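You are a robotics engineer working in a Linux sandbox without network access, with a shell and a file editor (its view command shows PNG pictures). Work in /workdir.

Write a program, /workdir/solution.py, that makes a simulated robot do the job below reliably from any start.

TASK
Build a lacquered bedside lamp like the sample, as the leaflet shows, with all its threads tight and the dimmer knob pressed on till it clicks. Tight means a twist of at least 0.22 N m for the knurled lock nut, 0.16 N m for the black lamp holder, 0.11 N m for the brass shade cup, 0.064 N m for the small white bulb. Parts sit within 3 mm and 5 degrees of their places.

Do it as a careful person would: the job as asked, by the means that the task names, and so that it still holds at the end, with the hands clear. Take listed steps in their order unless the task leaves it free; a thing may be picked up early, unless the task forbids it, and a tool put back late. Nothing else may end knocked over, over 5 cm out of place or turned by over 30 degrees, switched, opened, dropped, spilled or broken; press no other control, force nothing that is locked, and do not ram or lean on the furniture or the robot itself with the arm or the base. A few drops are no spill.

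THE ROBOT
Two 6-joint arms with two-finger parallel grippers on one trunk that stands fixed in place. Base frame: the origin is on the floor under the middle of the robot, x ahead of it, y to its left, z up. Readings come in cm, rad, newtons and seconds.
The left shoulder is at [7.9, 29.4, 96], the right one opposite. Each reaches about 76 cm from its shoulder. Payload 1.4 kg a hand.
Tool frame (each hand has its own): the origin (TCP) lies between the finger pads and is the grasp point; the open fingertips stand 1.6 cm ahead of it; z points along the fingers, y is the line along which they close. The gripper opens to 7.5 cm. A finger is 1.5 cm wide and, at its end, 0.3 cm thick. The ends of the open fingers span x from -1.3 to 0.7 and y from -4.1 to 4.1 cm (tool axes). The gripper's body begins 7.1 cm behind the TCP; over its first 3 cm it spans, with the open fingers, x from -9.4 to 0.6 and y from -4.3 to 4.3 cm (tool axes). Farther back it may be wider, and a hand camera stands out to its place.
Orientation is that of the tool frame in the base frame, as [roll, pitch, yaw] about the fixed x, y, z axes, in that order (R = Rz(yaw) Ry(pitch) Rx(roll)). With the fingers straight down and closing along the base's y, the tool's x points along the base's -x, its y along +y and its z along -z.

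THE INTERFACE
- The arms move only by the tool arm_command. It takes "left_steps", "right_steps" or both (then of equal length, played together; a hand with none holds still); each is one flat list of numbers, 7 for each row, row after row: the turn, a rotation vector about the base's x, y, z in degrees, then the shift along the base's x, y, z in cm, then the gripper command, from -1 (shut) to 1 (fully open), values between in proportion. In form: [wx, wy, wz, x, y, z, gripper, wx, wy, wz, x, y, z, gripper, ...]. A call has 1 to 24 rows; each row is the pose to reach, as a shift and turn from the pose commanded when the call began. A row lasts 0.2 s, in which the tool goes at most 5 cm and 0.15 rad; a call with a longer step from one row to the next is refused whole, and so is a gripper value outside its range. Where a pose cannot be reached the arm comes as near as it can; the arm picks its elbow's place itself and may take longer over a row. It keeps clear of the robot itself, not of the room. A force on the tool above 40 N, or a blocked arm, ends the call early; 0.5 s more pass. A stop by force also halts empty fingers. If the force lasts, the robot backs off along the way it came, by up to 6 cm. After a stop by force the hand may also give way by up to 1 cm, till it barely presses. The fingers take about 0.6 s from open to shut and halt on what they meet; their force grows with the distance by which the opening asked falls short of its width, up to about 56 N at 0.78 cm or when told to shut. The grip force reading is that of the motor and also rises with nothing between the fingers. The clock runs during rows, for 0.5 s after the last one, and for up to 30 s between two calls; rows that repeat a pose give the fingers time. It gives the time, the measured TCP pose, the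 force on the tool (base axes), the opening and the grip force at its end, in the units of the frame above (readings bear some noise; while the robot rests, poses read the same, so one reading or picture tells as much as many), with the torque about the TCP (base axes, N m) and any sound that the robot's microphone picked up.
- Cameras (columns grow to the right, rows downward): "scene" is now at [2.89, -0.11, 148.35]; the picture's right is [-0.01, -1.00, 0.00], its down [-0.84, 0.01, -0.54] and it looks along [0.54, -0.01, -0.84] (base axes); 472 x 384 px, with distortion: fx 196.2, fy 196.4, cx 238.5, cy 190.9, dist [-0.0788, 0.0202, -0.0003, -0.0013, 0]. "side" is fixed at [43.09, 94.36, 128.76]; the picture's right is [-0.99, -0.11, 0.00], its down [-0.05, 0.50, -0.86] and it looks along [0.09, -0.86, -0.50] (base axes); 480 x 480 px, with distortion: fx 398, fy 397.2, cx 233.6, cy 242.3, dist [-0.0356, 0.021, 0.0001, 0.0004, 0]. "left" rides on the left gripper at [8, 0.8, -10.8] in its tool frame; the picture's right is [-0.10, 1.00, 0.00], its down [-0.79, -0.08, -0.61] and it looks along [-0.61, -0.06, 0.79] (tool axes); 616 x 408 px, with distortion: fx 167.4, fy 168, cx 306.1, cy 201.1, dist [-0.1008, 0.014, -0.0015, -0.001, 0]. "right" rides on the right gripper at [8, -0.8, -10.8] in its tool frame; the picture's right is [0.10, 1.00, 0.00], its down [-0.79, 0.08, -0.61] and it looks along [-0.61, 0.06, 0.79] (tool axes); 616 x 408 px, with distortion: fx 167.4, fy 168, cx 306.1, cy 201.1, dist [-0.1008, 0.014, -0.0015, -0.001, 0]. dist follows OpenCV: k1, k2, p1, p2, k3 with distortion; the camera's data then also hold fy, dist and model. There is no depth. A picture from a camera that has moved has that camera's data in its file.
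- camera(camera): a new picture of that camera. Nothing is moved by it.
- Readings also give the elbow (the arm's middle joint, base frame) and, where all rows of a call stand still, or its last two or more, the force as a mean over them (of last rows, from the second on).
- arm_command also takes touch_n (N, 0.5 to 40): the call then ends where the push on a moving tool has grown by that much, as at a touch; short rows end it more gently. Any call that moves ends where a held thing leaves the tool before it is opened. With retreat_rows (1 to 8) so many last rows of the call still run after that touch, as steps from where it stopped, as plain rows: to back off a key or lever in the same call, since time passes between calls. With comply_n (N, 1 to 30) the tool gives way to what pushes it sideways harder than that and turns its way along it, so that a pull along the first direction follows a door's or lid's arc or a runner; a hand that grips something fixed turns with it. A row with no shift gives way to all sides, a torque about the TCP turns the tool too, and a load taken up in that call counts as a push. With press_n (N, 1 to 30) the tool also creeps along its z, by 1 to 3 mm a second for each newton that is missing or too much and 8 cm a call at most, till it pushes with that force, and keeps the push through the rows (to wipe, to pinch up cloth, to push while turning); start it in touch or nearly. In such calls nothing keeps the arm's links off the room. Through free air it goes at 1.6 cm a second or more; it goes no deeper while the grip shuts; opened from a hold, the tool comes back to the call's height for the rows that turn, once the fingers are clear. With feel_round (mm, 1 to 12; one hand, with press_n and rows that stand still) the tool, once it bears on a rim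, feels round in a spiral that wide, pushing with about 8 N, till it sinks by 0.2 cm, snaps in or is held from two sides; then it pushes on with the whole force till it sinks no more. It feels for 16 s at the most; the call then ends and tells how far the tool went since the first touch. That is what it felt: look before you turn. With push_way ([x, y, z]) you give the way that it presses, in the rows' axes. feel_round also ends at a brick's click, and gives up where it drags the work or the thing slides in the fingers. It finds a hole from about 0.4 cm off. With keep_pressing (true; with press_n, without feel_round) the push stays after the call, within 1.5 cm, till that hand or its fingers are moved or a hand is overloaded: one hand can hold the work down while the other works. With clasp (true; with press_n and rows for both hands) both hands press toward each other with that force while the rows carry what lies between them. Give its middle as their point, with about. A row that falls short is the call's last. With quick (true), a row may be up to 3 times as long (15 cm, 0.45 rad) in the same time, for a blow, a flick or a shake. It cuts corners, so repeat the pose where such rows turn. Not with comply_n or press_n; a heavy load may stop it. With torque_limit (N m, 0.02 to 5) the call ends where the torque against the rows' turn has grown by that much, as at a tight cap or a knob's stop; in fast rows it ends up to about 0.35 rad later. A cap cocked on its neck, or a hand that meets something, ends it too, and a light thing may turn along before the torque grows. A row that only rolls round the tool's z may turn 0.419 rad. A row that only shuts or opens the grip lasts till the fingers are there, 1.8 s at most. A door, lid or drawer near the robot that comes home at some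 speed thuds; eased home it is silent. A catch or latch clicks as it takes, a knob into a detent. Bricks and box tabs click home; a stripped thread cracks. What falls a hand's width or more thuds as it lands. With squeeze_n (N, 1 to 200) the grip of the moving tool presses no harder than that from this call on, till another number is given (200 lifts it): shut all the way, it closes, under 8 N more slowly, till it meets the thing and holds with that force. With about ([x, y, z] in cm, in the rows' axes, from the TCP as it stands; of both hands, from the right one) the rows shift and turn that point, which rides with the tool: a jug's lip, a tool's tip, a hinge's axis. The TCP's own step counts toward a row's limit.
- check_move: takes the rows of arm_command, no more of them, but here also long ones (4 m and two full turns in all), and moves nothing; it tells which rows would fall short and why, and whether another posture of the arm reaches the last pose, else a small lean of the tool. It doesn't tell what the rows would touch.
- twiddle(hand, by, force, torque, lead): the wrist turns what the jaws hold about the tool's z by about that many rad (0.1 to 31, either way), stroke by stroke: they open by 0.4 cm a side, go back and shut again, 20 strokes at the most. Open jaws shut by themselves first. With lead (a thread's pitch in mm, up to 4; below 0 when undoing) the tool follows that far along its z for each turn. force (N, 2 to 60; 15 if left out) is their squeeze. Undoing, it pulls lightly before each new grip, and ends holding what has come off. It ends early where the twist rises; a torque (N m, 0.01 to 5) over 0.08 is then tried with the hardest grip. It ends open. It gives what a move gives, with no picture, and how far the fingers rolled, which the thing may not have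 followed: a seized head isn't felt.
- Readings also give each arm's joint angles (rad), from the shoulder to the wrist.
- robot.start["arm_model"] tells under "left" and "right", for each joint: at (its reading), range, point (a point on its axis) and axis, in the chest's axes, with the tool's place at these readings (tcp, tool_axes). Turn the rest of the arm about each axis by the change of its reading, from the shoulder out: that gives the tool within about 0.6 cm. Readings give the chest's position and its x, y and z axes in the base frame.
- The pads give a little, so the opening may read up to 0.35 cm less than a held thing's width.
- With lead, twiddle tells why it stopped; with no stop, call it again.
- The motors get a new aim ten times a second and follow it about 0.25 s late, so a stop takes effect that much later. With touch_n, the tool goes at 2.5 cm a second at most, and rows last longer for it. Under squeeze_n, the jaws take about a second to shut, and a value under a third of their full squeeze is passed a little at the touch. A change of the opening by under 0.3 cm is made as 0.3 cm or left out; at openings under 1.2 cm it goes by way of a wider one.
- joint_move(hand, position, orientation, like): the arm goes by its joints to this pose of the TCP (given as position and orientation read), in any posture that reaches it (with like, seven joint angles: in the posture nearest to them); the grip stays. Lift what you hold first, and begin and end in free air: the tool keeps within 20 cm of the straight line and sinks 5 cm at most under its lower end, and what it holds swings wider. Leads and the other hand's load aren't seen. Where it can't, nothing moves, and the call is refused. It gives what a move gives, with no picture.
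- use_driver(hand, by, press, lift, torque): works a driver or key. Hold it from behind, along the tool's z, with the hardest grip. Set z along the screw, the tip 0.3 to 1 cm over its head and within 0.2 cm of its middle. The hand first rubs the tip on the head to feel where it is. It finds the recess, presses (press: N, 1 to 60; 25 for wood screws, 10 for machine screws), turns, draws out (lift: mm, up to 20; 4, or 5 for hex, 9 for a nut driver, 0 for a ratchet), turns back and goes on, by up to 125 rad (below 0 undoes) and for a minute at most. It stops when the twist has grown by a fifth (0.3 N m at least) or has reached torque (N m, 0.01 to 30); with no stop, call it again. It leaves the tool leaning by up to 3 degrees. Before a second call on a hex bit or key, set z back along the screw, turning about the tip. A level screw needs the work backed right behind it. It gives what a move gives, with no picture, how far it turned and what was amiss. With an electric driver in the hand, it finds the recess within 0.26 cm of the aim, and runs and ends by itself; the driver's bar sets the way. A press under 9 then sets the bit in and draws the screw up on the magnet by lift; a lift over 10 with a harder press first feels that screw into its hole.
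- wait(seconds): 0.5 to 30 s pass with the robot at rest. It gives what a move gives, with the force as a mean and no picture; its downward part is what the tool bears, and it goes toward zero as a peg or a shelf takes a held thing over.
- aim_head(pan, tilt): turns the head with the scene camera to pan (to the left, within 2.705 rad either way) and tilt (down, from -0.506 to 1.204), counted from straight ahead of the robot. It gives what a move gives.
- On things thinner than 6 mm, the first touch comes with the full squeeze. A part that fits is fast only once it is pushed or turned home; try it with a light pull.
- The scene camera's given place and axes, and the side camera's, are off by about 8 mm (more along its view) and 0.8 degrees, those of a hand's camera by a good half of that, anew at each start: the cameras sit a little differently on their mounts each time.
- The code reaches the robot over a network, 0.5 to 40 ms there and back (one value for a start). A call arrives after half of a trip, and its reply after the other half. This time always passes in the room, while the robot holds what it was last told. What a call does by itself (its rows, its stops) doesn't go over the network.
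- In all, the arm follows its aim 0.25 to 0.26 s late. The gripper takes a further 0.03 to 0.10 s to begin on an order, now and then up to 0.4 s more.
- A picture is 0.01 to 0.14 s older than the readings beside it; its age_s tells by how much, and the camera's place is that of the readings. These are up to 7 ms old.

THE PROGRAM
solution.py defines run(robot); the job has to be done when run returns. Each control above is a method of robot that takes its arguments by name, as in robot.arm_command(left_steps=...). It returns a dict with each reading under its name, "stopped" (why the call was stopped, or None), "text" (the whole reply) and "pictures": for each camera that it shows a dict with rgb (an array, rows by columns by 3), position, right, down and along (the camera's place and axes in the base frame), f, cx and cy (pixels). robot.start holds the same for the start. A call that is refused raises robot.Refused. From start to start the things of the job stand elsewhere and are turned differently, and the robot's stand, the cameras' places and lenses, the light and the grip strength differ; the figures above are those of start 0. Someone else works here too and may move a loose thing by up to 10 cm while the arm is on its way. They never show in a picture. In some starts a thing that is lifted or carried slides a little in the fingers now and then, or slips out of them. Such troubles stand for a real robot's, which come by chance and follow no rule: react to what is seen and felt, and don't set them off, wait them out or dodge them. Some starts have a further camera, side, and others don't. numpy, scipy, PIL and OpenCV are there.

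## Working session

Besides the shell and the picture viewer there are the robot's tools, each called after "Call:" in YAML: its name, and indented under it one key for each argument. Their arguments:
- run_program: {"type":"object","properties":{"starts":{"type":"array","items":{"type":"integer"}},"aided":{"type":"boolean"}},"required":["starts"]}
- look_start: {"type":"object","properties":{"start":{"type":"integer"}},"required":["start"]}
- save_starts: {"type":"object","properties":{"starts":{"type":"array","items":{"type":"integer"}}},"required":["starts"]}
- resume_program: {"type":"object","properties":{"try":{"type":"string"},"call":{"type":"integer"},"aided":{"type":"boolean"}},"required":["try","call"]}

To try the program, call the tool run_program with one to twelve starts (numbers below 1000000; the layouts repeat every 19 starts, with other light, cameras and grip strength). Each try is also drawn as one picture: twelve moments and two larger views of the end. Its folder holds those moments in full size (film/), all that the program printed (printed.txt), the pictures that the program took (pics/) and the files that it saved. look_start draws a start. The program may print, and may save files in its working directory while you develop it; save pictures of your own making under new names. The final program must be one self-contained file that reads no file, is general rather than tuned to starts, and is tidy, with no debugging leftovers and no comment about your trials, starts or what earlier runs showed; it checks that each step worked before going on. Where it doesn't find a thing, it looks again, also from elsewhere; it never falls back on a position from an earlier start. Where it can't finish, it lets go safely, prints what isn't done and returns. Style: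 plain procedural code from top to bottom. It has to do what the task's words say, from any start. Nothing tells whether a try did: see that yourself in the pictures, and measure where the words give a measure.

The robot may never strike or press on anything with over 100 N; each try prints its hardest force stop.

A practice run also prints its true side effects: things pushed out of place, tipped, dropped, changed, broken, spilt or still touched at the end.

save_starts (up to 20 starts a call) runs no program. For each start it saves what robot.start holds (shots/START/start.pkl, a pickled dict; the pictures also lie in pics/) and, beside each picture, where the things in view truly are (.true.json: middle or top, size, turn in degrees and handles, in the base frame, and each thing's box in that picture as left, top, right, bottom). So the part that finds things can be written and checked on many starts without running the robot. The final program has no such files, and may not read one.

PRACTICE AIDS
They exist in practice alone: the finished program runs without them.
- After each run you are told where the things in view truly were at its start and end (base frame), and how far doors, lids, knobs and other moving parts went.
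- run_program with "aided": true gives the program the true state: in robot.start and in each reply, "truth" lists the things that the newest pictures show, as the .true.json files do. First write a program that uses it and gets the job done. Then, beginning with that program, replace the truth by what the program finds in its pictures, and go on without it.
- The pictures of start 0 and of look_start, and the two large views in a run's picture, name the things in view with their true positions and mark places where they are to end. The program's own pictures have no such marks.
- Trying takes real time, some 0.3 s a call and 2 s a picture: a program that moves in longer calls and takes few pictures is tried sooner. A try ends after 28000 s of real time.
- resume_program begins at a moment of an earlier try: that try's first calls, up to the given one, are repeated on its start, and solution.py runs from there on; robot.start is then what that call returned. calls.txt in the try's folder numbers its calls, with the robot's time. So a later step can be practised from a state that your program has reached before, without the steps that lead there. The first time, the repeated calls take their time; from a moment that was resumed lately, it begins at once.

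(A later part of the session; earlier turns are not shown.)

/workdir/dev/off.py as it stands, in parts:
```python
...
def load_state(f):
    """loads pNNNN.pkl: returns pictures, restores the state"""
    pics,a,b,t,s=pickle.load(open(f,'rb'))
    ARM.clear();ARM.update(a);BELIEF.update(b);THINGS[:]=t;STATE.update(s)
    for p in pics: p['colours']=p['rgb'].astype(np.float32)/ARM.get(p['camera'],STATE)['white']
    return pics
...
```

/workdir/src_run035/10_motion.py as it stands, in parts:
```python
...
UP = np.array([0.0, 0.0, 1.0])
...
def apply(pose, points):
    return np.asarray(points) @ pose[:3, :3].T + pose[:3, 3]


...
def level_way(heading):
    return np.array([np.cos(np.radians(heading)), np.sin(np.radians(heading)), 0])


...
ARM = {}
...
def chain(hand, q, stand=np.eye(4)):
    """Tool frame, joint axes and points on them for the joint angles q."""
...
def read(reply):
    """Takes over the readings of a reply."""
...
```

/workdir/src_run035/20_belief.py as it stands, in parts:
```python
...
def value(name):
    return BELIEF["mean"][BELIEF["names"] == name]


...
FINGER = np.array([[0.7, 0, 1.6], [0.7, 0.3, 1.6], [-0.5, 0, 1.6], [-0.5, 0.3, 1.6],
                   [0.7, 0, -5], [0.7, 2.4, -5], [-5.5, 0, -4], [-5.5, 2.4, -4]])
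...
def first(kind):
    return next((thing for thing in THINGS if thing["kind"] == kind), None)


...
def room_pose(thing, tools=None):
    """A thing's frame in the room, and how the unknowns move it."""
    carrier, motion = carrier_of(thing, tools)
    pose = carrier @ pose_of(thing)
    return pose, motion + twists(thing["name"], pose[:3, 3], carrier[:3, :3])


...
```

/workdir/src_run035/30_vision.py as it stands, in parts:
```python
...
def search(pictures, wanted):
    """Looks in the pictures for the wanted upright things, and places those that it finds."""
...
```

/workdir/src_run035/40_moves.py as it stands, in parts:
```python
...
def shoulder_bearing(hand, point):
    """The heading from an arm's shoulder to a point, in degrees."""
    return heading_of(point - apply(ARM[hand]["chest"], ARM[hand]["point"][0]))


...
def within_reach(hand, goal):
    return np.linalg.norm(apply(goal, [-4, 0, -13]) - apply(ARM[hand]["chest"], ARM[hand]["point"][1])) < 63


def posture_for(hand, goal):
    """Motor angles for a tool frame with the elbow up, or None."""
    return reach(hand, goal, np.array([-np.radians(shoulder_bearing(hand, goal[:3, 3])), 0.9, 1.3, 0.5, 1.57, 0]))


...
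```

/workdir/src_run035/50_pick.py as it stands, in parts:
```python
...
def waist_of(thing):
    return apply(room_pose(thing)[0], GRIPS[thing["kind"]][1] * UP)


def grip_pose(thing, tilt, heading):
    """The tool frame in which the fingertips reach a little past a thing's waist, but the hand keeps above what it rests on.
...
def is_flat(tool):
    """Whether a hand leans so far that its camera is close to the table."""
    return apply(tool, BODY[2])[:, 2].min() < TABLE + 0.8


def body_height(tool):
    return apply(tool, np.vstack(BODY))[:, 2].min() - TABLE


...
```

View /workdir/runs/035_start205/film.png

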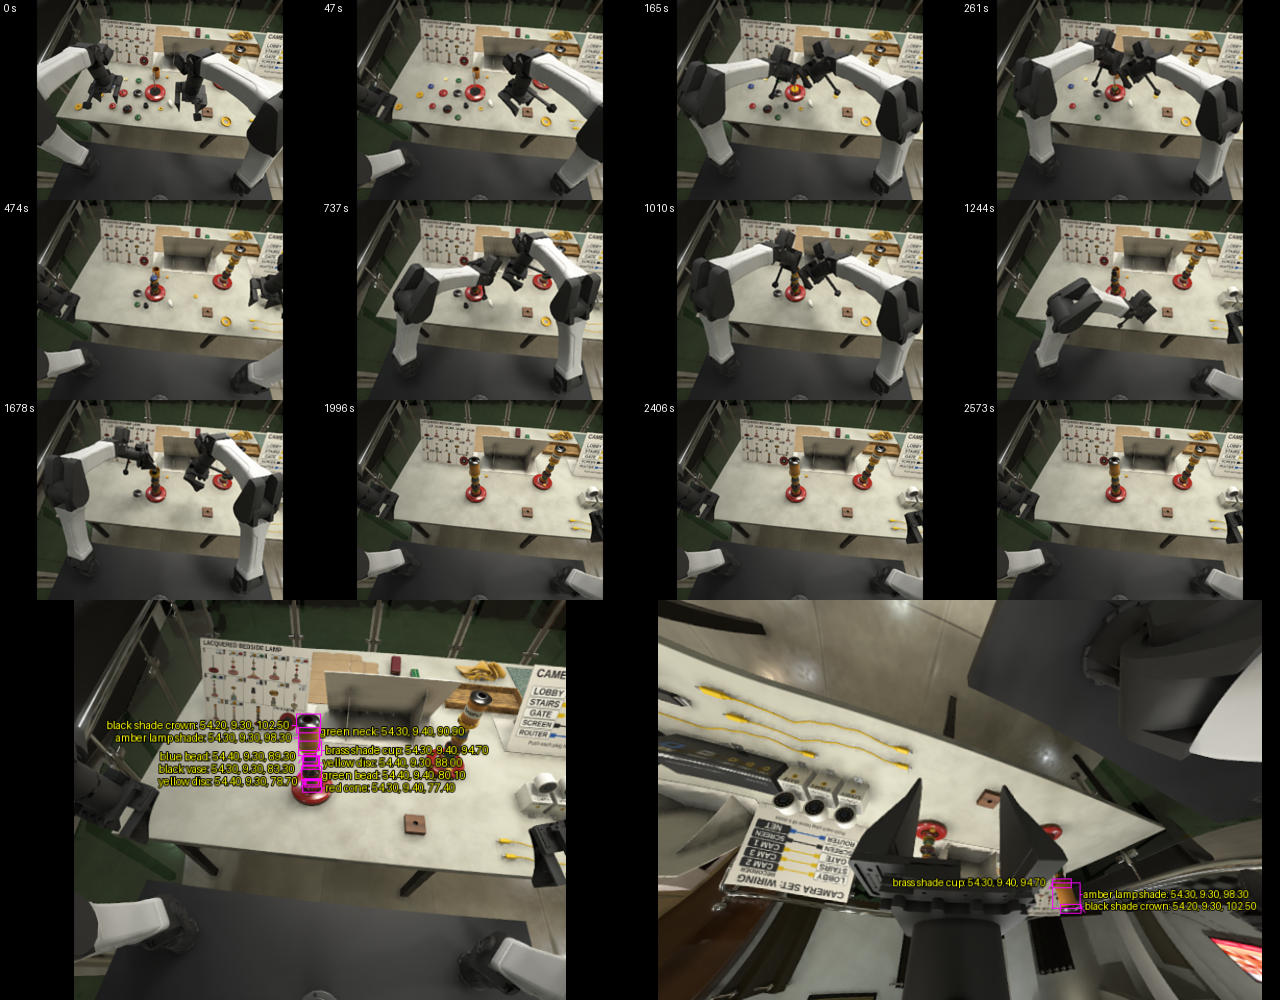

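View /workdir/runs/035_start205/o1121r.jpg

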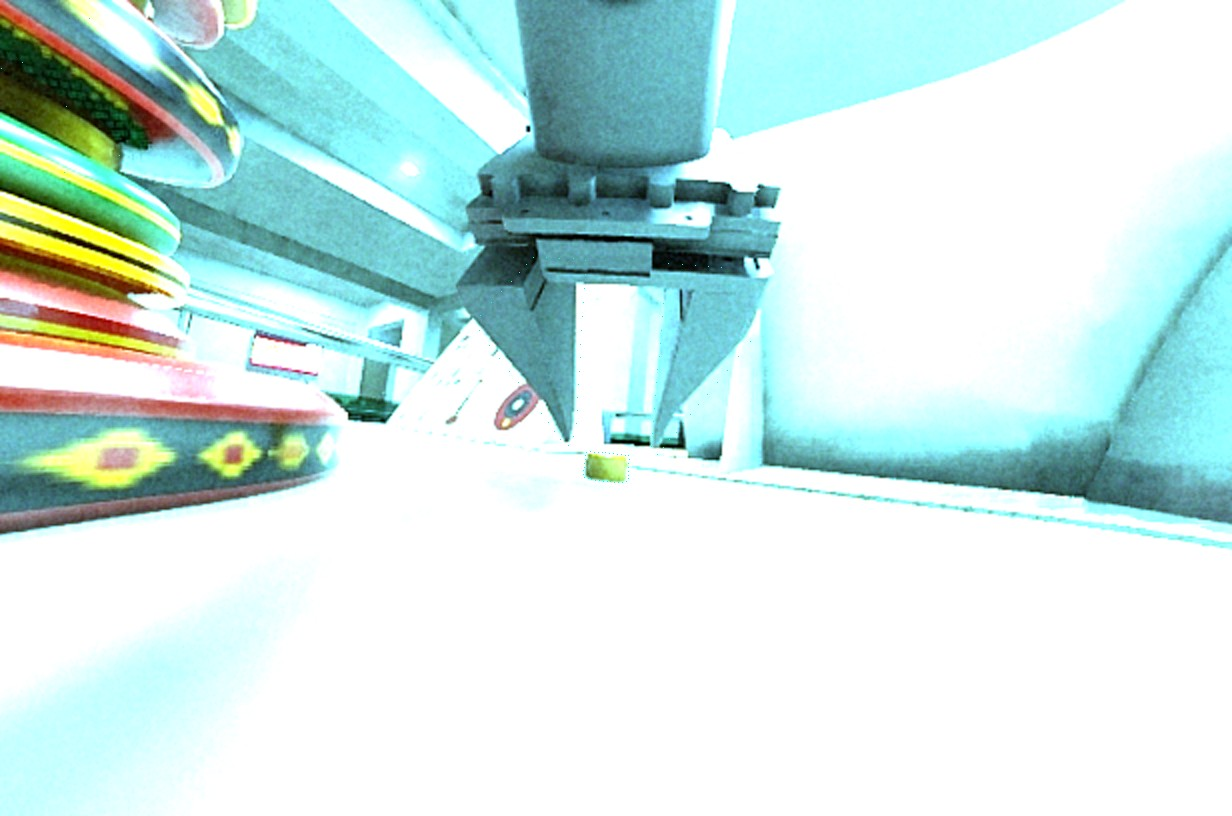

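```bash
cd /workdir; grep -h "pick " runs/035_start*/full.txt runs/031_start*/full.txt | awk '{print}' | python3 -c "
import sys,re
rows=[]
for l in sys.stdin:
    m=re.search(r'pick (.*?) \d+ (left|right) (\S+) (\S+) (\S+) (\S+) \[(.*?)\]',l)
    if m: rows.append((float(m[3]),m[1],m[2],m[4],m[6],m[7]))
rows.sort(reverse=True)
for r in rows[:30]: print(r)
print(len(rows))
"; grep -h "pick knob" runs/035_start*/full.txt runs/031_start*/full.txt | cut -c1-120
```

```text
(58.0, 'knob', 'right', '0.0', '8.77', '70.26  2.84 74.  ')
(56.0, 'vase', 'left', '-12.0', '4.67', '70.16  0.26 74.  ')
(56.0, 'knob', 'right', '0.0', '5.89', '69.98  3.27 74.  ')
(54.0, 'shade', 'left', '-24.0', '0.8', '70.35 10.86 74.  ')
(54.0, 'shade', 'left', '-24.0', '0.8', '70.04 11.24 74.  ')
(54.0, 'bulb', 'right', '45.15', '9.95', '64.85 -4.51 75.3 ')
(52.0, 'vase', 'right', '-0.0', '3.64', '25.91 36.43 74.  ')
(52.0, 'shade', 'right', '36.0', '1.19', ' 29.79 -13.85  74.  ')
(52.0, 'shade', 'right', '24.0', '0.6', ' 37.41 -21.92  74.  ')
(52.0, 'shade', 'right', '24.0', '0.6', ' 34.46 -14.52  74.  ')
(52.0, 'shade', 'right', '0.0', '0.0', ' 61.06 -12.85  74.  ')
(52.0, 'shade', 'right', '0.0', '0.0', ' 60.79 -12.73  74.  ')
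(52.0, 'shade', 'right', '0.0', '0.0', ' 58.5  -27.43  74.  ')
(52.0, 'shade', 'right', '0.0', '0.0', ' 48.38 -21.04  74.  ')
(52.0, 'shade', 'right', '0.0', '0.0', ' 45.88 -20.64  74.  ')
(52.0, 'shade', 'right', '0.0', '0.0', ' 44.57 -17.7   74.  ')
(52.0, 'shade', 'right', '-0.0', '0.18', ' 55.72 -27.61  74.  ')
(52.0, 'shade', 'right', '-0.0', '0.0', '52.59 -8.23 74.  ')
(52.0, 'shade', 'right', '-0.0', '0.0', ' 65.39 -23.39  74.  ')
(52.0, 'shade', 'right', '-0.0', '0.0', ' 59.37 -17.37  74.  ')
(52.0, 'shade', 'right', '-0.0', '0.0', ' 55.53 -27.77  74.  ')
(52.0, 'shade', 'right', '-0.0', '0.0', ' 53.87 -29.8   74.  ')
(52.0, 'shade', 'right', '-0.0', '0.0', ' 53.51 -33.58  74.  ')
(52.0, 'shade', 'right', '-0.0', '0.0', ' 53.5  -29.37  74.  ')
(52.0, 'shade', 'right', '-0.0', '0.0', ' 53.44 -27.97  74.  ')
(52.0, 'shade', 'right', '-0.0', '0.0', ' 53.27 -29.84  74.  ')
(52.0, 'shade', 'right', '-0.0', '0.0', ' 47.34 -21.35  74.  ')
(52.0, 'shade', 'right', '-0.0', '0.0', ' 45.24 -39.81  74.  ')
(52.0, 'shade', 'right', '-0.0', '0.0', ' 44.47 -17.97  74.  ')
(52.0, 'neck', 'left', '-12.0', '1.67', '68.89  2.95 74.  ')
458
918   pick knob 16 left 50 -0.0 3.7 0.47 [35.77 -7.75 74.  ] [-0. -0.  1.]
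1035   pick knob 16 right 50 -0.0 3.7 0.55 [ 41.21 -44.1   74.  ] [ 0. -0.  1.]
1244   pick knob 16 right 50 -0.0 3.7 1.08 [ 63.32 -16.96  74.  ] [ 0. -0.  1.]
987   pick knob 16 left 50 -12.0 3.7 0.85 [59.01  4.47 74.  ] [0. 0. 1.]
1016   pick knob 16 right 50 -0.0 3.7 1.02 [ 58.85 -17.6   74.  ] [-0. -0.  1.]
1028   pick knob 16 left 50 -0.0 3.7 0.76 [32.79 -7.62 74.  ] [-0. -0.  1.]
1072   pick knob 16 right 50 0.0 3.7 1.27 [57.36 -4.14 74.  ] [-0.  0.  1.]
1029   pick knob 16 left 50 -0.0 3.7 1.37 [ 32.52 -16.74  74.  ] [-0. -0.  1.]
1171   pick knob 16 right 50 -0.0 3.7 1.16 [ 58.04 -17.72  74.  ] [ 0. -0.  1.]
1144   pick knob 16 left 50 -0.0 3.7 0.3 [48.65 -9.76 74.  ] [-0. -0.  1.]
1116   pick knob 16 right 56 0.0 3.7 5.89 [69.98  3.27 74.  ] [-0.  0.  1.]
1152   pick knob 16 right 50 0.0 3.7 1.43 [65.21 -4.58 74.  ] [0. 0. 1.]
1045   pick knob 16 right 50 -12.0 3.7 0.81 [ 55.16 -34.25  74.  ] [-0. -0.  1.]
1038   pick knob 16 right 50 -24.0 3.7 2.75 [ 53.75 -25.79  74.  ] [-0.  0.  1.]
959   pick knob 16 left 50 -0.0 3.7 0.65 [32.35 -5.25 74.  ] [-0.  0.  1.]
1037   pick knob 16 right 50 -0.0 3.7 0.65 [ 36.42 -17.79  74.  ] [-0. -0.  1.]
1191   pick knob 16 right 50 -0.0 3.7 0.41 [48.35 -9.64 74.  ] [-0. -0.  1.]
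969   pick knob 16 left 50 -12.0 3.7 2.19 [ 25.09 -10.29  74.  ] [-0. -0.  1.]
1095   pick knob 16 right 58 0.0 3.7 8.77 [70.26  2.84 74.  ] [0. 0. 1.]
1126   pick knob 16 left 50 0.0 3.7 0.3 [38.95 -8.98 74.  ] [0. 0. 1.]
1074   pick knob 16 right 50 -0.0 3.7 0.84 [ 64.87 -20.96  74.  ] [ 0. -0.  1.]
1022   pick knob 16 right 50 -48.25 3.7 1.29 [ 30.25 -37.86  74.  ] [ 0. -0.  1.]
1073   pick knob 16 right 50 0.0 3.7 0.9 [65.08 -4.8  74.  ] [-0.  0.  1.]
999   pick knob 16 left 50 -0.0 3.7 0.5 [35.64 -7.86 74.  ] [-0.  0.  1.]
1097   pick knob 16 left 48 -24.0 3.7 1.34 [59.18  3.91 74.  ] [0. 0. 1.]
```

```bash
cd /workdir; cat > /tmp/a.py <<'E'
exec(open('/workdir/dev/off.py').read())
pics=load_state('/workdir/runs/035_start205/p1121.pkl')
h='right'
print(ARM[h]['point'],ARM[h]['axis'],ARM[h]['at'],ARM[h]['range'],sep='\n')
print(value('right offset'),value('right stand'),value('right sag'))
q=ARM[h]['motor'].copy();print(q)
for e in (0.8,0.6,0.5,0.4,0.35,0.3,0.25,0.2,0.15,0.1,0.05):
    q[2]=e
    t,a,p=chain(h,q+value('right offset'))
    print(e,np.linalg.norm(p[3]-p[1]))
k=first('knob');print(room_pose(k)[0][:3,3])
b=shoulder_bearing(h,waist_of(k))
for tilt in range(48,66,1):
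    tool=grip_pose(k,tilt,b)
    q=posture_for(h,tool)
    print(tilt,is_flat(tool),round(body_height(tool),2),(apply(tool,FINGER[[0,2]])-room_pose(k)[0][:3,3])@np.c_[level_way(b),UP].round(2).tolist(), within_reach(h,tool),q)
E
python3 /tmp/a.py; grep -n "pick knob" -A28 runs/031_start110/full.txt | cut -c1-200 | head -60
```

```text
[[  6.   -30.    -4.09]
 [  7.63 -28.84   0.  ]
 [ 15.84 -23.05  24.41]
 [ 36.45  -8.5   24.62]
 [ 39.74  -6.19  17.26]
 [ 36.54  -8.45  13.69]]
[[ 0.     0.     1.   ]
 [-0.577  0.817  0.   ]
 [-0.577  0.817  0.   ]
 [-0.577  0.817  0.   ]
 [-0.817 -0.577 -0.01 ]
 [ 0.009  0.005 -1.   ]]
[0.615 0.391 1.412 1.329 1.572 0.601]
[[-2.583  3.019]
 [-1.536  2.059]
 [ 0.035  3.054]
 [-1.536  1.536]
 [ 0.035  3.107]
 [-2.059  2.059]]
[ 0.005 -0.008  0.012 -0.011  0.015  0.007] [ 0.414  0.177 -0.336  0.001 -0.016 -0.   ] [0.    0.001 0.    0.005 0.002 0.005]
[ 0.476  1.473  0.522  0.162  1.553 -0.003]
0.8 49.531044936716775
0.6 50.73660242632355
0.5 51.149938951786694
0.4 51.43549513104132
0.35 51.530119643939194
0.3 51.59255609646517
0.25 51.62276540769655
0.2 51.62072866878785
0.15 51.586447154588285
0.1 51.519942322858505
0.05 51.42125580108713
[69.912  3.353 74.   ]
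48 False 2.36 [[0.146 0.35 ]
 [0.951 1.242]] False None
49 False 2.11 [[0.164 0.35 ]
 [0.953 1.256]] True None
50 False 1.86 [[0.183 0.35 ]
 [0.955 1.269]] True None
51 False 1.61 [[0.201 0.35 ]
 [0.957 1.283]] True None
52 False 1.36 [[0.219 0.35 ]
 [0.959 1.296]] True None
53 False 1.1 [[0.237 0.35 ]
 [0.96  1.308]] True None
54 False 0.85 [[0.255 0.35 ]
 [0.961 1.321]] True None
55 True 0.59 [[-0.028  0.35 ]
 [ 0.662  1.333]] True None
56 True 0.3 [[-0.01   0.35 ]
 [ 0.662  1.345]] True [ 0.477  1.537  0.424  0.2    1.553 -0.002]
57 True 0.22 [[0.008 0.558]
 [0.663 1.564]] True [ 0.477  1.493  0.518  0.132  1.553 -0.002]
58 True 0.22 [[0.026 0.847]
 [0.663 1.865]] True [ 0.477  1.46   0.588  0.077  1.553 -0.002]
59 True 0.22 [[0.043 1.136]
 [0.663 2.164]] True [ 0.477  1.434  0.645  0.029  1.553 -0.001]
60 True 0.22 [[0.061 1.424]
 [0.662 2.463]] True [ 0.477  1.411  0.695 -0.015  1.553 -0.001]
61 True 0.22 [[0.079 1.712]
 [0.662 2.762]] True [ 0.477  1.391  0.739 -0.057  1.553 -0.001]
62 True 0.22 [[0.097 2.   ]
 [0.661 3.059]] True [ 0.477  1.373  0.779 -0.096  1.554 -0.001]
63 True 0.22 [[0.114 2.287]
 [0.66  3.356]] True [ 0.477  1.357  0.815 -0.134  1.554 -0.001]
64 True 0.22 [[0.132 2.573]
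 [0.659 3.652]] True [ 0.477  1.343  0.848 -0.17   1.554 -0.001]
65 True 0.22 [[0.15  2.859]
 [0.658 3.946]] True [ 0.477  1.33   0.879 -0.206  1.554 -0.001]
742:1095   pick knob 16 right 58 0.0 3.7 8.77 [70.26  2.84 74.  ] [0. 0. 1.]
743-1095     via [ 54.99 -11.33  98.76]
744-1098     follow knob 16 0.37 0.43 [-0.    0.    1.   -0.16 -0.09 -0.  ]
745-1098   hover (0.46, 36) 0.34 0.0 [-0.04  0.16] 0.95
746-1100     follow knob 16 0.35 0.38 [ 0.   -0.    1.   -0.28 -0.13 -0.  ]
747-1100   low (0.43, 36) [0.   0.19]
748-1101     down [ 0.14  0.03 -0.11] [  0.45  26.55 -52.34  27.4    1.36  -3.51] 0.52
749-1102     down [ 0.01 -0.08 -0.16] [ -0.37   9.66 -17.68  12.65  -1.37  -3.9 ] 0.48
750-1103     down [-0.03 -0.11 -0.14] [ -0.2   -8.31  21.4  -12.51   1.52  -2.81] 0.45
751-1104     down [ 0.05 -0.09  0.16] [ -0.11 -17.12  31.82 -20.08   3.32  -1.76] 0.43
752-1104     settle [ 0.05 -0.09  0.16] [ 6.13 14.47  7.74  1.09 -6.2   0.56]
753-1104     settle [-0.12 -0.18 -0.54] [ 6.13 14.47  7.74  1.09 -6.2   0.56]
754-1105     settle [0.27 0.14 0.46] [  0.69  31.73 -27.8    2.59  -2.99  -0.89]
755-1106     settle [-0.15  0.   -0.32] [  0.82   0.85  14.69 -37.4    0.57   0.63]
756-1107     settle [-0.14  0.12 -0.04] [ 0.89 26.27 -6.28  6.03 -1.93 -0.61]
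757-1108     settle [-0.11  0.01 -0.1 ] [ 0.45 -0.18  2.34 -1.1  -9.9   0.24]
758-1110   gripped 1.85 37.2 [1.53 0.   2.01] [-0.84  0.   -0.54]
759-1112   lifted (0.59, 28) 1.85 [-0.    0.05 -0.01  0.   -0.   -0.  ]
760-1112   setting knob 16 right lean 57.47 (array([39., -9., 74.]), 57.47, 32.48) 0.27
761-1112     via [66.69  1.65 85.15]
762-1116     down [-0.22 -0.09 -0.23] [ 2.53 -3.68 -0.84 20.68  4.27 -2.39] 2.64
763-1117     down [-0.21 -0.12 -0.23] [ 1.5  -3.81 -0.44 20.41  1.4  -2.94] 2.64
764-1118     down [-0.16 -0.17 -0.2 ] [-0.14 -3.61  0.17 17.58  0.57 -2.24] 2.64
765-1119     down [-0.03  0.01  0.01] [ 2.01 -2.64 -0.12  4.89  3.58 -1.7 ] 2.64
766-1119     settle [-0.03  0.01  0.01] [  1.16   9.1  -13.05  21.13  -0.85   2.14]
767-1119     settle [-0.34 -0.18 -0.69] [  1.16   9.1  -13.05  21.13  -0.85   2.14]
768-1120     settle [0.15 0.12 0.4 ] [-0.99 13.15 -0.11  1.01 -3.56 -1.26]
769-1121     settle [0.09 0.08 0.26] [  0.38 -22.83  -0.28   0.23   1.96   1.35]
770-1122     settle [-0.18 -0.15 -0.08] [ -1.36  -1.5    0.69 -17.18  -2.05  -1.18]
--
772:1126   pick knob 16 left 50 0.0 3.7 0.3 [38.95 -8.98 74.  ] [0. 0. 1.]
773-1126     via [ 38.46 -35.41  92.45]
774-1128     via [43.69 12.44 84.3 ]
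775-1131     follow knob 16 0.52 0.52 [ 0.    0.    1.   -0.01  0.01  0.  ]
776-1131   hover (0.76, 36) 0.54 0.0 [0.08 0.16] 1.0
777-1133     follow knob 16 0.44 0.44 [ 0.    0.    1.   -0.08  0.09  0.  ]
778-1133   low (0.57, 36) [0.09 0.15]
779-1133     settle [ 0.27 -0.27 -0.26] [ -3.99  22.73 -16.31 -22.    11.14 -12.46]
780-1134     settle [-0.01  0.04 -0.16] [ -0.69  21.35   0.01 -22.93   2.92  -0.93]
781-1134     settle [-0.2   0.26 -0.86] [ -0.69  21.35   0.01 -22.93   2.92  -0.93]
782-1135     settle [-0.04 -0.03 -0.05] [-1.82 19.66 -0.61  1.39 -2.89 -0.23]
783-1137   gripped 1.88 36.3 [1.19 0.   1.7 ] [-0.77  0.   -0.63]
784-1139   lifted (0.65, 22) 1.88 [ 0.06  0.01  0.04 -0.   -0.    0.  ]
785-1141     watch 12 15 3.02
786-1146     follow knob 16 0.36 0.44 [ 0.08 -0.    1.    0.07 -0.   -0.09]
787-1146     follow base 17 0.68 0.68 [ 0.    0.    1.   -0.01  0.01  0.  ]
788-1146   over (0.59, 10) (0.79, 30) None (0.91, 25) [ 0.05  0.01  0.04 -0.   -0.    0.  ] [55.26  9.6 ] 0.22 [-0.  0.]
789-1146    absent [np.float64(0.0), np.float64(0.0)]
790-1146     settle [-0.07  0.2  -0.85] [-1.43  0.5  -0.32 -0.18 -0.58  0.38]
791-1147     settle [ 0.02 -0.05  0.08] [ -1.01  17.04  -0.89 -20.14  10.1   -0.44]
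792-1148     settle [-0.15  0.06 -0.08] [ 0.39  0.47 -0.09 18.13 12.99  0.06]
793-1149     settle [-0.03  0.08 -0.01] [ 1.2   0.39  1.25 11.9   2.74  0.96]
794-1150     settle [-0.01  0.05  0.01] [-0.37  0.09  0.4  13.02 13.35 -0.21]
795-1151   sunk [0.08 0.02 0.03] 28.88 
796-1152   sunk [ 0.04 -0.07  0.27] 21.52 
797-1153   rest [ 4.72 -0.25  0.06] [ 0.01 -0.01] 22.71 
798-1156    press 4 [0.2, 0.2, 2.5] [ 0.18 -0.03 -0.12] 1.85 
799-1157    press 7 [0.2, -0.8, 4.3] [ 0.12 -0.02 -0.15] 1.85 
800-1158    press 10 [0.5, 0.1, 7.9] [ 0.09  0.03 -0.2 ] 1.85 
```

```bash
cd /workdir; ls runs/035_start198/film | head -30; ls runs/035_start198/pics | tail -5; for r in runs/035_start* runs/031_start*; do echo $r $(grep -h -E "placed (shade|crown)" $r/full.txt | sed -E 's/np.float64//g' | sed -E 's/.*placed (shade|crown) [0-9]+ \[.*\] \[.*\] (\[.*\]) (\[.*\]).*/\1 \2/'); done; cat runs/035_start198/printed.txt | tail -20
```

```text
00_0s.png
01_45s.png
02_122s.png
03_194s.png
04_311s.png
05_482s.png
06_747s.png
07_928s.png
08_1147s.png
09_1373s.png
10_1692s.png
11_2043s.png
987_left.png
992_left.json
992_left.png
997_left.json
997_left.png
runs/035_start190 shade [-0.02 -0.03 -0.04 -0. 0. 0. ] crown [-0.05 0.03 0. -0. 0. 0. ]
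runs/035_start191 shade [-0.05 0.01 -0.07 -0.01 0.01 0. ] crown [ 0.02 -0.04 -0.03 -0. -0. -0. ]
runs/035_start192 shade [-0.05 0.01 0.02 -0.01 0.01 -0. ] crown [-0.02 0.02 -0.02 0. -0. -0. ]
runs/035_start193 shade [-0.02 -0.08 -0.1 0. 0.01 -0. ] crown [ 0.01 -0.08 -0.02 -0.01 0.01 -0. ]
runs/035_start194 shade [-0.03 -0.04 -0.05 -0. 0.01 0. ] crown [ 0.01 0.01 -0.05 -0.01 0. -0. ]
runs/035_start196 shade [-0.07 -0.08 -0.06 0. 0.01 -0. ] crown [ 0.02 -0.04 -0.05 -0. -0. 0. ]
runs/035_start198 shade [ 0.03 -0.07 -0.06 -0. 0.01 0. ] crown [ 0.07 0.06 -0.09 0. 0. -0. ]
runs/035_start201 shade [-0.02 -0.04 -0.03 0. 0.01 -0. ] crown [ 0.06 -0.06 -0. -0. -0. 0. ]
runs/035_start202 shade [-0.03 -0. -0.02 -0.01 0. -0. ] crown [-0.02 0. 0.03 -0. 0.01 0. ]
runs/035_start203 shade [-0.07 -0.02 -0.04 -0. 0. -0. ] crown [-0.01 0.01 -0.05 -0. 0. -0. ]
runs/035_start205 shade [-0. -0.01 -0.05 -0. 0. 0. ] crown [-0.03 -0. -0.08 -0. 0. 0. ]
runs/035_start208 shade [-0.06 -0. -0.01 -0. 0. 0. ] crown [-0.01 0.05 -0.03 0. -0. -0. ]
runs/031_start100 shade [-0.02 -0.02 -0.04 -0. 0.01 0. ] crown [-0.01 -0.03 -0.01 -0. 0.01 -0. ]
runs/031_start102 shade [-0.04 -0.03 0.03 0. 0.01 -0. ] crown [ 0. -0.06 -0.03 0. -0.01 -0. ]
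runs/031_start104 shade [-0.03 0.02 -0.05 -0.01 0. -0. ] crown [-0.09 -0.01 -0.1 -0. 0. -0. ]
runs/031_start105 shade [-0.07 0.01 -0.08 -0.01 -0. 0. ] crown [-0.03 0.04 -0.06 -0. 0.01 -0. ]
runs/031_start108 shade [-0.06 -0.07 -0.05 0. -0. -0. ] crown [ 0.04 -0.14 -0.08 -0. -0. -0. ]
runs/031_start109 shade [-0.02 -0.02 -0.05 -0. 0.01 -0. ] crown [-0.05 -0.05 -0.01 -0.01 0. -0. ]
runs/031_start110 shade [-0.03 0.02 0.04 -0. 0.01 0. ] crown [-0.03 0.03 -0.03 0. 0.01 0. ]
runs/031_start111 shade [ 0.01 -0.02 0.05 -0. 0.01 -0. ] crown [ 0.01 -0.01 0.01 -0.01 0. -0. ]
runs/031_start112 shade [-0.01 -0.01 -0.03 0. -0. -0. ] crown [ 0.03 0.09 -0.08 -0. -0. 0. ]
runs/031_start113 shade [-0.05 -0.01 -0.01 -0. 0.01 -0. ] crown [ 0.03 0.01 0. -0. 0. -0. ]
runs/031_start95 shade [-0.01 -0.02 -0.02 -0. 0.01 -0. ] crown [ 0.01 -0.04 -0.05 0. 0. -0. ]
runs/031_start98 shade [-0.01 -0.04 -0.04 -0.01 0.01 0. ] crown [-0.01 -0.01 -0.05 -0. 0.01 0. ]
missing []
   tight nut 10 2280 12 69 [0.39 0.36 0.44 0.56]  
   tight holder 11 1080 36 6 [-0.03  0.05  0.12  0.11  0.18  0.21  0.21  0.28  0.3   0.3 ]  
Trouble with the cup: the cup is not where it was
  fallen cup 12 0.58 (array([ 35.08, -11.23,  74.  ]), array([0., 0., 1.]))
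   tight cup 12 1173 57 15 [0.05 0.02 0.04 0.03 0.02 0.06 0.05 0.14 0.16 0.17 0.19 0.19 0.2  0.24 0.36]  
   tight bulb 13 1101 57 3 [0.06 0.06 0.05 0.04 0.06 0.02 0.05 0.01 0.1  0.06 0.08 0.12 0.08 0.09 0.06 0.11 0.28 0.24]  
The lamp is built.
end 2043.3 real 4709
```

```bash
cd /workdir; grep -n "pick shade" -A75 runs/035_start198/full.txt | cut -c1-220
```

```text
643:995   pick shade 14 right 52 -0.0 6.7 0.0 [ 53.44 -27.97  74.  ] [-0. -0.  1.]
644-995     via [ 44.5  -0.  111.8]
645-998     follow shade 14 0.39 0.39 [ 0. -0.  1. -0. -0.  0.]
646-998   hover (0.57, 36) 0.39 0.0 [-0.07  0.22] 1.0
647-1000     follow shade 14 0.4 0.41 [ 0.    0.    1.   -0.02  0.    0.  ]
648-1000   low (0.55, 36) [-0.06  0.22]
649-1000     settle [ 0.23 -0.04 -0.3 ] [ -5.86  20.7  -19.63 -16.84 -14.54   9.48]
650-1001     settle [-0.04 -0.06 -0.06] [ -0.62  18.13  -0.73 -17.29  -1.48   0.23]
651-1001     settle [-0.28 -0.07 -0.76] [ -0.62  18.13  -0.73 -17.29  -1.48   0.23]
652-1002     settle [-0.06 -0.1  -0.07] [-0.72 18.72  0.59  1.57  2.65  1.31]
653-1004   gripped 4.91 24.9 [3.59 0.   3.43] [-0.79  0.   -0.61]
654-1006   lifted (0.71, 23) 4.91 [-0.    0.    0.01  0.    0.   -0.  ]
655-1006     via [ 47.25   1.45 111.16]
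656-1008     watch 10 15 1.8
657-1013     follow shade 14 0.36 0.39 [ 0.03  0.    1.   -0.08  0.   -0.02]
658-1013     follow base 17 0.58 0.59 [-0.    0.    1.    0.    0.01  0.  ]
659-1013   over (0.58, 16) (0.86, 32) (0.4, 14) None [ 0.04 -0.    0.01  0.    0.   -0.  ] [43.94  4.44] 0.26 [0.01 0.01]
660-1013    absent [np.float64(0.9285714285714286), np.float64(1.0)]
661-1013     settle [0.08 0.25 0.49] [ 1.31 -1.13 -2.05  3.13  3.06  0.76]
662-1014     settle [ 0.18  0.06 -0.  ] [ 1.89 20.31  1.35  9.81 -6.88  0.62]
663-1015     settle [0.2  0.16 0.05] [ 1.25 -0.41  0.43  4.25 12.61 -0.27]
664-1016     settle [ 0.11  0.1  -0.02] [  0.55   1.25  -2.52 -23.26   2.26   1.22]
665-1017     settle [ 0.11  0.09 -0.05] [-0.17 -1.14  2.98  4.9  -0.81 -1.2 ]
666-1018     settle [ 0.05  0.05 -0.07] [ 0.22  0.93 -2.77 12.55  0.12  0.54]
667-1019     settle [ 0.02  0.07 -0.1 ] [ 1.22 -0.58  1.59  8.59  2.18  0.12]
668-1020     settle [ 0.11  0.09 -0.06] [ 0.53 -0.44  1.38  4.3  13.23  0.47]
669-1021     settle [-0.06 -0.08 -0.22] [-1.08  0.27 -1.14 17.16 -0.58 -1.07]
670-1022     settle [ 0.11  0.04 -0.07] [ 0.69  0.27 -0.1   8.09  2.32  0.76]
671-1023     settle [ 0.1   0.05 -0.03] [-0.    0.79 -2.9  10.67 12.87 -1.18]
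672-1024     settle [ 0.13  0.08 -0.01] [ 0.08 -0.2   0.8   4.63 13.86  1.27]
673-1025     settle [ 0.02 -0.03 -0.13] [ 0.48 -0.95  1.14 10.84  1.74 -0.54]
674-1026   sunk [0.1  0.03 0.18] 34.02 
675-1027   sunk [-0.06  0.04  1.01] 14.79 
676-1028   rest [-0.05  0.03  0.05] [0.03 0.02] 25.01 
677-1031     watch 10 15 2.85
678-1033     follow shade 14 0.46 0.46 [ 0.    0.01  1.    0.   -0.07  0.02]
679-1033   placed shade 14 [(np.float64(0.551520549403981), 25), (np.float64(0.6266364058580605), 24)] [np.float64(1.0), np.float64(1.0)] [ 0.03 -0.07 -0.06 -0.    0.01  0.  ] [43.98  4.47] 
680-1033 == checkpoint shade 14 call 1033 t 1901.2 real 4497
681-1033   pick crown 15 left 48 -0.0 7.3 0.3 [57.13 12.81 74.  ] [-0. -0.  1.]
682-1033     via [45.35 18.83 92.5 ]
683-1035     follow crown 15 0.41 0.41 [ 0.    0.    1.    0.03 -0.01  0.  ]
684-1035   hover (0.65, 25) 0.4 0.0 [ 0.04 -0.06] 0.97
685-1037     follow crown 15 0.3 0.31 [ 0.   -0.    1.   -0.06  0.05 -0.  ]
686-1037   low (0.48, 24) [ 0.04 -0.05]
687-1037     settle [ 0.39 -0.18 -0.05] [  4.71  21.8  -20.58 -19.28 -14.81  -8.01]
688-1038     settle [-0.04 -0.04 -0.16] [  1.05  23.85  -0.62 -16.15  -2.28  -2.4 ]
689-1038     settle [-0.27  0.04 -0.86] [  1.05  23.85  -0.62 -16.15  -2.28  -2.4 ]
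690-1039     settle [-0.01 -0.05 -0.02] [ 1.19 20.83  1.53 -0.29 -0.59  0.69]
691-1041   gripped 5.58 39.7 [1.15 0.   1.78] [-0.75  0.   -0.66]
692-1043   lifted (0.41, 16) 5.58 [ 0.08 -0.01  0.04  0.   -0.   -0.  ]
693-1043     via [ 38.66 -17.6   99.86]
694-1045     via [ 53.71  14.6  111.86]
695-1047     watch 10 15 1.91
696-1052     follow crown 15 0.24 0.21 [ 0.1   0.    1.   -0.18  0.   -0.12]
697-1052     follow base 17 0.59 0.59 [-0.   -0.    1.   -0.   -0.01 -0.  ]
698-1052   over (0.41, 15) None (0.35, 14) (0.88, 30) [ 0.07 -0.01  0.03  0.    0.   -0.  ] [43.98  4.45] 0.23 [ 0.01 -0.01]
699-1052    absent [np.float64(0.6410256410256411), np.float64(0.3235294117647059)]
700-1052     settle [ 0.1  -0.21  0.15] [ 1.5  -0.8   0.3  -1.68  0.94 -1.44]
701-1053     settle [0.06 0.04 0.02] [  1.98   0.08   0.27  12.88 -10.57   0.55]
702-1054     settle [0.06 0.02 0.02] [-0.01  0.46 -0.21 -0.1  13.15 -1.27]
703-1055     settle [ 0.01 -0.03  0.03] [ 0.33 -0.15 -0.5  12.88 11.6   1.46]
704-1056   sunk [-0.22  0.08  0.84] 16.12 
705-1057   rest [-0.34  0.08  0.21] [ 0.03 -0.02] 24.08 
706-1060     watch 10 15 2.34
707-1062     follow crown 15 0.32 0.32 [-0.01 -0.04  1.    0.24 -0.09 -0.09]
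708-1062   placed crown 15 [(np.float64(0.3976344559758688), 21), (np.float64(0.31477054846310326), 20)] [np.float64(0.782051282051282), np.float64(0.4358974358974359)] [ 0.07  0.06 -0.09  0.    0.   -0.  ] [44.    4.43]
709-1062 == checkpoint crown 15 call 1062 t 1949.2 real 4547
710-1062     via [35.31 12.64 96.17]
711-1066     via [37.12 39.45 95.39]
712-1068     via [38.19 -2.81 93.59]
713-1072   pin 0.53 4 177.34
714-1072   pick knob 16 right 50 0.0 3.7 1.27 [57.36 -4.14 74.  ] [-0.  0.  1.]
715-1072     via [ 47.71 -21.74  88.27]
716-1075     follow knob 16 0.56 0.55 [-0.    0.    1.    0.01  0.01 -0.  ]
717-1075   hover (0.78, 36) 0.55 0.0 [0.01 0.11] 1.0
718-1077     follow knob 16 0.45 0.43 [-0.    0.    1.    0.03  0.03 -0.  ]
```

```bash
cd /workdir; cat > dev/t_sunk.py <<'E'
"""per kind: number of line-ups and 'sunk' lines per set_over, first sunk vector along/across the shoulder bearing"""
import sys,re,glob,numpy as np
np.set_printoptions(precision=2,suppress=True,linewidth=200)
from collections import defaultdict
D=defaultdict(list)
for r in sorted(sum([glob.glob(f'/workdir/runs/{p}_start*') for p in sys.argv[1:]],[])):
    cur=None
    for l in open(r+'/full.txt'):
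        m=re.search(r'pick (.*?) \d+ (left|right)',l)
        if m:
            cur=dict(run=r[-12:],kind=m[1],hand=m[2],over=0,sunk=[],rest=[]);D[m[1]].append(cur)
        if cur is None: continue
        if ' over ' in l:
            cur['over']+=1
            cur['lamp']=np.array(re.findall(r'\[([^\]]*)\]',l)[1].split(),float)
        m=re.search(r'  sunk \[(.*?)\]',l)
        if m: cur['sunk'].append(np.array(m[1].split(),float))
        m=re.search(r'  rest \[(.*?)\]',l)
        if m: cur['rest'].append(np.array(m[1].split(),float))
for k,v in D.items():
    v=[c for c in v if c['sunk']]
    print(k,len(v),'overs',np.bincount([c['over'] for c in v]),'sunks',np.bincount([len(c['sunk']) for c in v]))
    def loc(c,e):
        w=c['lamp']-[6,30 if c['hand']=='left' else -30];w/=np.linalg.norm(w)
        return [-e[:2]@w,-(e[1]*w[0]-e[0]*w[1]),e[2]]
    for name,A in (('first',[loc(c,c['sunk'][0]) for c in v]),('last',[loc(c,c['sunk'][-1]) for c in v]),('rest',[loc(c,c['rest'][-1]) for c in v if c['rest']])):
        if A: print('    ',name,'outward/across/depth mean',np.mean(A,0),'sd',np.std(A,0))
    if k in('knob','crown','shade'):
        for c in v: print('       ',c['run'],c['hand'],c['over'],[np.array(loc(c,e)) for e in c['sunk'][:4]],[np.array(loc(c,e)) for e in c['rest'][-1:]] if k!='knob' else '')
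E
python3 dev/t_sunk.py 031 035 | sed 's/array//g'
```

```text
cone 24 overs [ 0 20  4] sunks [ 0 20  4]
     first outward/across/depth mean [-0.06 -0.02  0.66] sd [0.03 0.03 0.29]
     last outward/across/depth mean [-0.06 -0.01  0.77] sd [0.04 0.04 0.18]
disc 48 overs [ 0 46  2] sunks [ 0 42  5  0  0  0  1]
     first outward/across/depth mean [-0.06 -0.    0.67] sd [0.04 0.04 0.28]
     last outward/across/depth mean [-0.06  0.    0.78] sd [0.04 0.05 0.18]
green bead 24 overs [ 0 21  3] sunks [ 0 21  3]
     first outward/across/depth mean [-0.05  0.    0.68] sd [0.03 0.03 0.29]
     last outward/across/depth mean [-0.03  0.01  0.76] sd [0.05 0.04 0.18]
spacer 48 overs [ 0 45  3] sunks [ 0 44  4]
     first outward/across/depth mean [-0.05  0.    0.68] sd [0.04 0.02 0.24]
     last outward/across/depth mean [-0.05  0.01  0.71] sd [0.04 0.03 0.19]
vase 24 overs [ 0 20  3  0  1] sunks [ 0 19  2  0  0  0  2  0  0  0  0  0  1]
     first outward/across/depth mean [-0.06  0.    0.63] sd [0.05 0.03 0.35]
     last outward/across/depth mean [-0.05  0.01  0.76] sd [0.04 0.04 0.2 ]
red bead 24 overs [ 0 24] sunks [ 0 23  1]
     first outward/across/depth mean [-0.05  0.01  0.68] sd [0.04 0.03 0.18]
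     last outward/across/depth mean [-0.05  0.01  0.7 ] sd [0.04 0.03 0.14]
blue bead 24 overs [ 0 21  3] sunks [ 0 24]
     first outward/across/depth mean [-0.04  0.01  0.71] sd [0.05 0.02 0.16]
     last outward/across/depth mean [-0.04  0.01  0.71] sd [0.05 0.02 0.16]
neck 24 overs [ 0 23  1] sunks [ 0 21  3]
     first outward/across/depth mean [-0.06  0.    0.63] sd [0.04 0.04 0.28]
     last outward/across/depth mean [-0.07  0.    0.72] sd [0.04 0.04 0.18]
nut 24 overs [ 0 20  3  1] sunks [ 0 19  3  0  0  0  0  1  0  0  0  0  1]
     first outward/across/depth mean [-0.04  0.    0.66] sd [0.04 0.04 0.34]
     last outward/across/depth mean [-0.05 -0.01  0.84] sd [0.03 0.05 0.16]
     rest outward/across/depth mean [-0.03 -0.02  0.09] sd [0.04 0.04 0.08]
holder 24 overs [ 0 17  5  0  2] sunks [ 0 17  2  1  0  0  0  2  0  0  0  2]
     first outward/across/depth mean [-0.02 -0.    0.27] sd [0.06 0.05 0.15]
     last outward/across/depth mean [-0.01 -0.02  0.37] sd [0.03 0.04 0.05]
     rest outward/across/depth mean [-0.   -0.03  0.07] sd [0.03 0.05 0.05]
cup 24 overs [ 0 16  7  0  1] sunks [ 0 21  0  1  0  0  0  1  0  0  0  1]
     first outward/across/depth mean [ 0.   -0.01  0.79] sd [0.04 0.03 0.29]
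     last outward/across/depth mean [-0.01 -0.01  0.89] sd [0.04 0.03 0.19]
     rest outward/across/depth mean [-0.06  0.    0.09] sd [0.06 0.06 0.05]
bulb 25 overs [0 2 5 6 2 2 4 1 1 0 2] sunks [0 2 0 0 1 0 6 1 0 1 0 5 2 0 1 0 0 0 0 0 0 1 1 0 1 0 0 0 0 0 0 0 0 0 0 0 0 0 2 0 0 0 0 0 0 1]
     first outward/across/depth mean [ 0.04 -0.01  0.29] sd [0.04 0.03 0.16]
     last outward/across/depth mean [ 0.   -0.02  0.57] sd [0.1  0.08 0.11]
     rest outward/across/depth mean [ 0.02 -0.01  0.01] sd [0.1  0.08 0.13]
shade 24 overs [ 0 21  3] sunks [ 0 22  2]
     first outward/across/depth mean [-0.03 -0.    0.8 ] sd [0.04 0.03 0.22]
     last outward/across/depth mean [-0.03 -0.01  0.87] sd [0.04 0.03 0.12]
     rest outward/across/depth mean [-0.03 -0.01  0.06] sd [0.05 0.04 0.05]
        031_start100 right 1 [([-0.04,  0.02,  0.92])] [([-0.06,  0.03,  0.08])]
        031_start102 right 2 [([ 0.01, -0.06,  0.54])] [([-0.08, -0.07,  0.06])]
        031_start104 right 1 [([ 0.01, -0.02,  0.85])] [([-0.01,  0.01,  0.03])]
        031_start105 right 1 [([-0.02,  0.  ,  0.95])] [([-0.03, -0.  ,  0.09])]
        031_start108 right 2 [([-0.13, -0.02,  0.92])] [([-0.15, -0.03,  0.14])]
        031_start109 right 1 [([-0.02,  0.03,  0.88])] [([-0.04,  0.01,  0.06])]
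        031_start110 left 1 [([0.03, 0.01, 0.91])] [([ 0.04,  0.02, -0.07])]
        031_start111 right 1 [([-0.01, -0.02,  0.88])] [([-0.01, -0.04,  0.06])]
        031_start112 right 1 [([ 0.  , -0.04,  0.74])] [([-0.02, -0.05, -0.04])]
        031_start113 right 1 [([-0.04, -0.05,  1.06])] [([-0.03, -0.05,  0.08])]
        /031_start95 right 1 [([0.01, 0.02, 0.84])] [([0.01, 0.02, 0.05])]
        /031_start98 right 1 [([-0.01,  0.04,  0.65])] [([-0.02,  0.05,  0.1 ])]
        035_start190 right 1 [([-0.07, -0.01,  0.69])] [([-0.08, -0.04,  0.11])]
        035_start191 right 1 [([-0.02,  0.04,  1.02])] [([-0.02,  0.1 ,  0.12])]
        035_start192 right 1 [([-0.03, -0.01,  0.84])] [([-0.02, -0.02,  0.01])]
        035_start193 right 1 [([-0.01, -0.  ,  0.79])] [([ 0.01, -0.01,  0.07])]
        035_start194 right 1 [([-0.03,  0.03,  0.84])] [([-0.01, -0.  ,  0.09])]
        035_start196 right 1 [([0.03, 0.01, 0.2 ]), ([-0.15, -0.03,  0.98])] [([-0.16, -0.  ,  0.03])]
        035_start198 right 1 [([-0.09,  0.04,  0.18]), ([ 0.02, -0.07,  1.01])] [([ 0.02, -0.06,  0.05])]
        035_start201 right 2 [([-0.03, -0.05,  0.91])] [([-0.03, -0.05,  0.13])]
        035_start202 right 1 [([-0.07, -0.01,  0.87])] [([-0.06, -0.02,  0.03])]
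        035_start203 right 1 [([-0.03,  0.03,  1.03])] [([-0.02,  0.02,  0.05])]
        035_start205 left 1 [([-0.02,  0.  ,  0.8 ])] [([ 0.03, -0.06, -0.03])]
        035_start208 right 1 [([-0.04,  0.01,  0.96])] [([-0.05,  0.04,  0.04])]
crown 24 overs [ 0 24] sunks [ 0 24]
     first outward/across/depth mean [ 0.17 -0.01  0.71] sd [0.06 0.04 0.07]
     last outward/across/depth mean [ 0.17 -0.01  0.71] sd [0.06 0.04 0.07]
     rest outward/across/depth mean [ 0.2  -0.01  0.08] sd [0.09 0.06 0.06]
        031_start100 right 1 [([0.11, 0.02, 0.63])] [([ 0.15, -0.  ,  0.12])]
        031_start102 left 1 [([ 0.17, -0.04,  0.6 ])] [([ 0.22, -0.07,  0.08])]
        031_start104 right 1 [([0.15, 0.01, 0.66])] [([0.23, 0.07, 0.02])]
        031_start105 right 1 [([ 0.2 , -0.05,  0.72])] [([0.17, 0.08, 0.11])]
        031_start108 left 1 [([ 0.15, -0.02,  0.67])] [([ 0.18, -0.08,  0.07])]
        031_start109 right 1 [([0.23, 0.04, 0.6 ])] [([ 0.3 ,  0.02, -0.02])]
        031_start110 left 1 [([ 0.13, -0.01,  0.73])] [([ 0.17,  0.04, -0.01])]
        031_start111 right 1 [([ 0.15, -0.02,  0.84])] [([ 0.24, -0.09,  0.13])]
        031_start112 right 1 [([ 0.2 , -0.  ,  0.64])] [([ 0.16,  0.01, -0.03])]
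        031_start113 right 1 [([ 0.2 , -0.05,  0.79])] [([ 0.21, -0.04,  0.12])]
        /031_start95 right 1 [([ 0.23, -0.01,  0.63])] [([ 0.27, -0.02, -0.01])]
        /031_start98 right 1 [([0.16, 0.06, 0.72])] [([0.21, 0.  , 0.12])]
        035_start190 right 1 [([ 0.05, -0.03,  0.73])] [([ 0.03, -0.03,  0.07])]
        035_start191 right 1 [([ 0.11, -0.1 ,  0.74])] [([ 0.13, -0.07,  0.11])]
        035_start192 right 1 [([ 0.16, -0.03,  0.74])] [([ 0.24, -0.02,  0.04])]
        035_start193 right 1 [([0.22, 0.02, 0.56])] [([ 0.17, -0.07,  0.  ])]
        035_start194 right 1 [([ 0.33, -0.01,  0.81])] [([ 0.39, -0.02,  0.18])]
        035_start196 right 1 [([0.18, 0.02, 0.75])] [([ 0.05, -0.05,  0.14])]
        035_start198 left 1 [([0.23, 0.06, 0.84])] [([0.33, 0.12, 0.21])]
        035_start201 right 1 [([ 0.08, -0.04,  0.67])] [([ 0.1 , -0.12,  0.1 ])]
        035_start202 right 1 [([ 0.21, -0.02,  0.73])] [([0.32, 0.04, 0.09])]
        035_start203 right 1 [([0.13, 0.  , 0.71])] [([0.13, 0.04, 0.04])]
        035_start205 left 1 [([ 0.21, -0.01,  0.79])] [([0.22, 0.  , 0.15])]
        035_start208 right 1 [([0.14, 0.04, 0.75])] [([0.11, 0.08, 0.09])]
knob 23 overs [ 0 21  2] sunks [ 0  8 12  2  0  1]
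     first outward/across/depth mean [-0.13 -0.02  0.15] sd [0.07 0.04 0.16]
     last outward/across/depth mean [-0.11 -0.02  0.33] sd [0.06 0.04 0.12]
     rest outward/across/depth mean [-3.96  0.96  0.03] sd [0.46 2.43 0.05]
        031_start100 right 2 [([-0.08, -0.05,  0.03]), ([-0.1 , -0.04,  0.21])] 
        031_start102 right 1 [([-0.2 , -0.1 , -0.13]), ([-0.13, -0.07,  0.26])] 
        031_start104 left 1 [([-0.15, -0.05,  0.14]), ([-0.14, -0.04,  0.25])] 
        031_start105 right 1 [([-0.18, -0.05,  0.13]), ([-0.17, -0.05,  0.22])] 
        031_start108 right 1 [([-0.16, -0.01,  0.21])] 
        031_start109 left 1 [([-0.04,  0.  ,  0.19]), ([-0.06, -0.  ,  0.25])] 
        031_start110 left 1 [([-0.07, -0.05,  0.03]), ([-0.06,  0.05,  0.27])] 
        031_start111 right 1 [([-0.09,  0.01,  0.4 ])] 
        031_start112 right 2 [([-0.16,  0.03,  0.23])] 
        031_start113 right 1 [([-0.2 ,  0.01,  0.55])] 
        /031_start95 left 1 [([-0.06, -0.  ,  0.18]), ([-0.07,  0.03,  0.29])] 
        /031_start98 left 1 [([-0.12, -0.04,  0.32])] 
        035_start190 left 1 [([-0.01, -0.05,  0.28])] 
        035_start191 right 1 [([-0.15, -0.03,  0.35])] 
        035_start192 right 1 [([-0.18, -0.09,  0.12]), ([-0.16, -0.09,  0.26])] 
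        035_start193 left 1 [([-0.24, -0.02, -0.02]), ([-0.14, -0.04,  0.34])] 
        035_start194 right 1 [([-0.26, -0.  ,  0.02]), ([-0.17, -0.03,  0.33])] 
        035_start196 left 1 [([-0.03, -0.08, -0.  ]), ([-0.04, -0.01,  0.31])] 
        035_start198 right 1 [([-0.16,  0.02,  0.15]), ([-0.18,  0.01,  0.29])] 
        035_start201 left 1 [([-0.22,  0.  , -0.07]), ([-0.1 ,  0.01, -0.07]), ([-0.1 ,  0.01, -0.07]), ([-0.04,  0.  ,  0.15])] 
        035_start202 right 1 [([-0.15,  0.03, -0.  ]), ([0.01, 0.03, 0.17]), ([0.01, 0.03, 0.57])] 
        035_start203 left 1 [([-0.06,  0.01,  0.24])] 
        035_start208 right 1 [([-0.15, -0.05,  0.16]), ([-0.16, -0.  ,  0.2 ]), ([-0.15, -0.02,  0.54])] 
```

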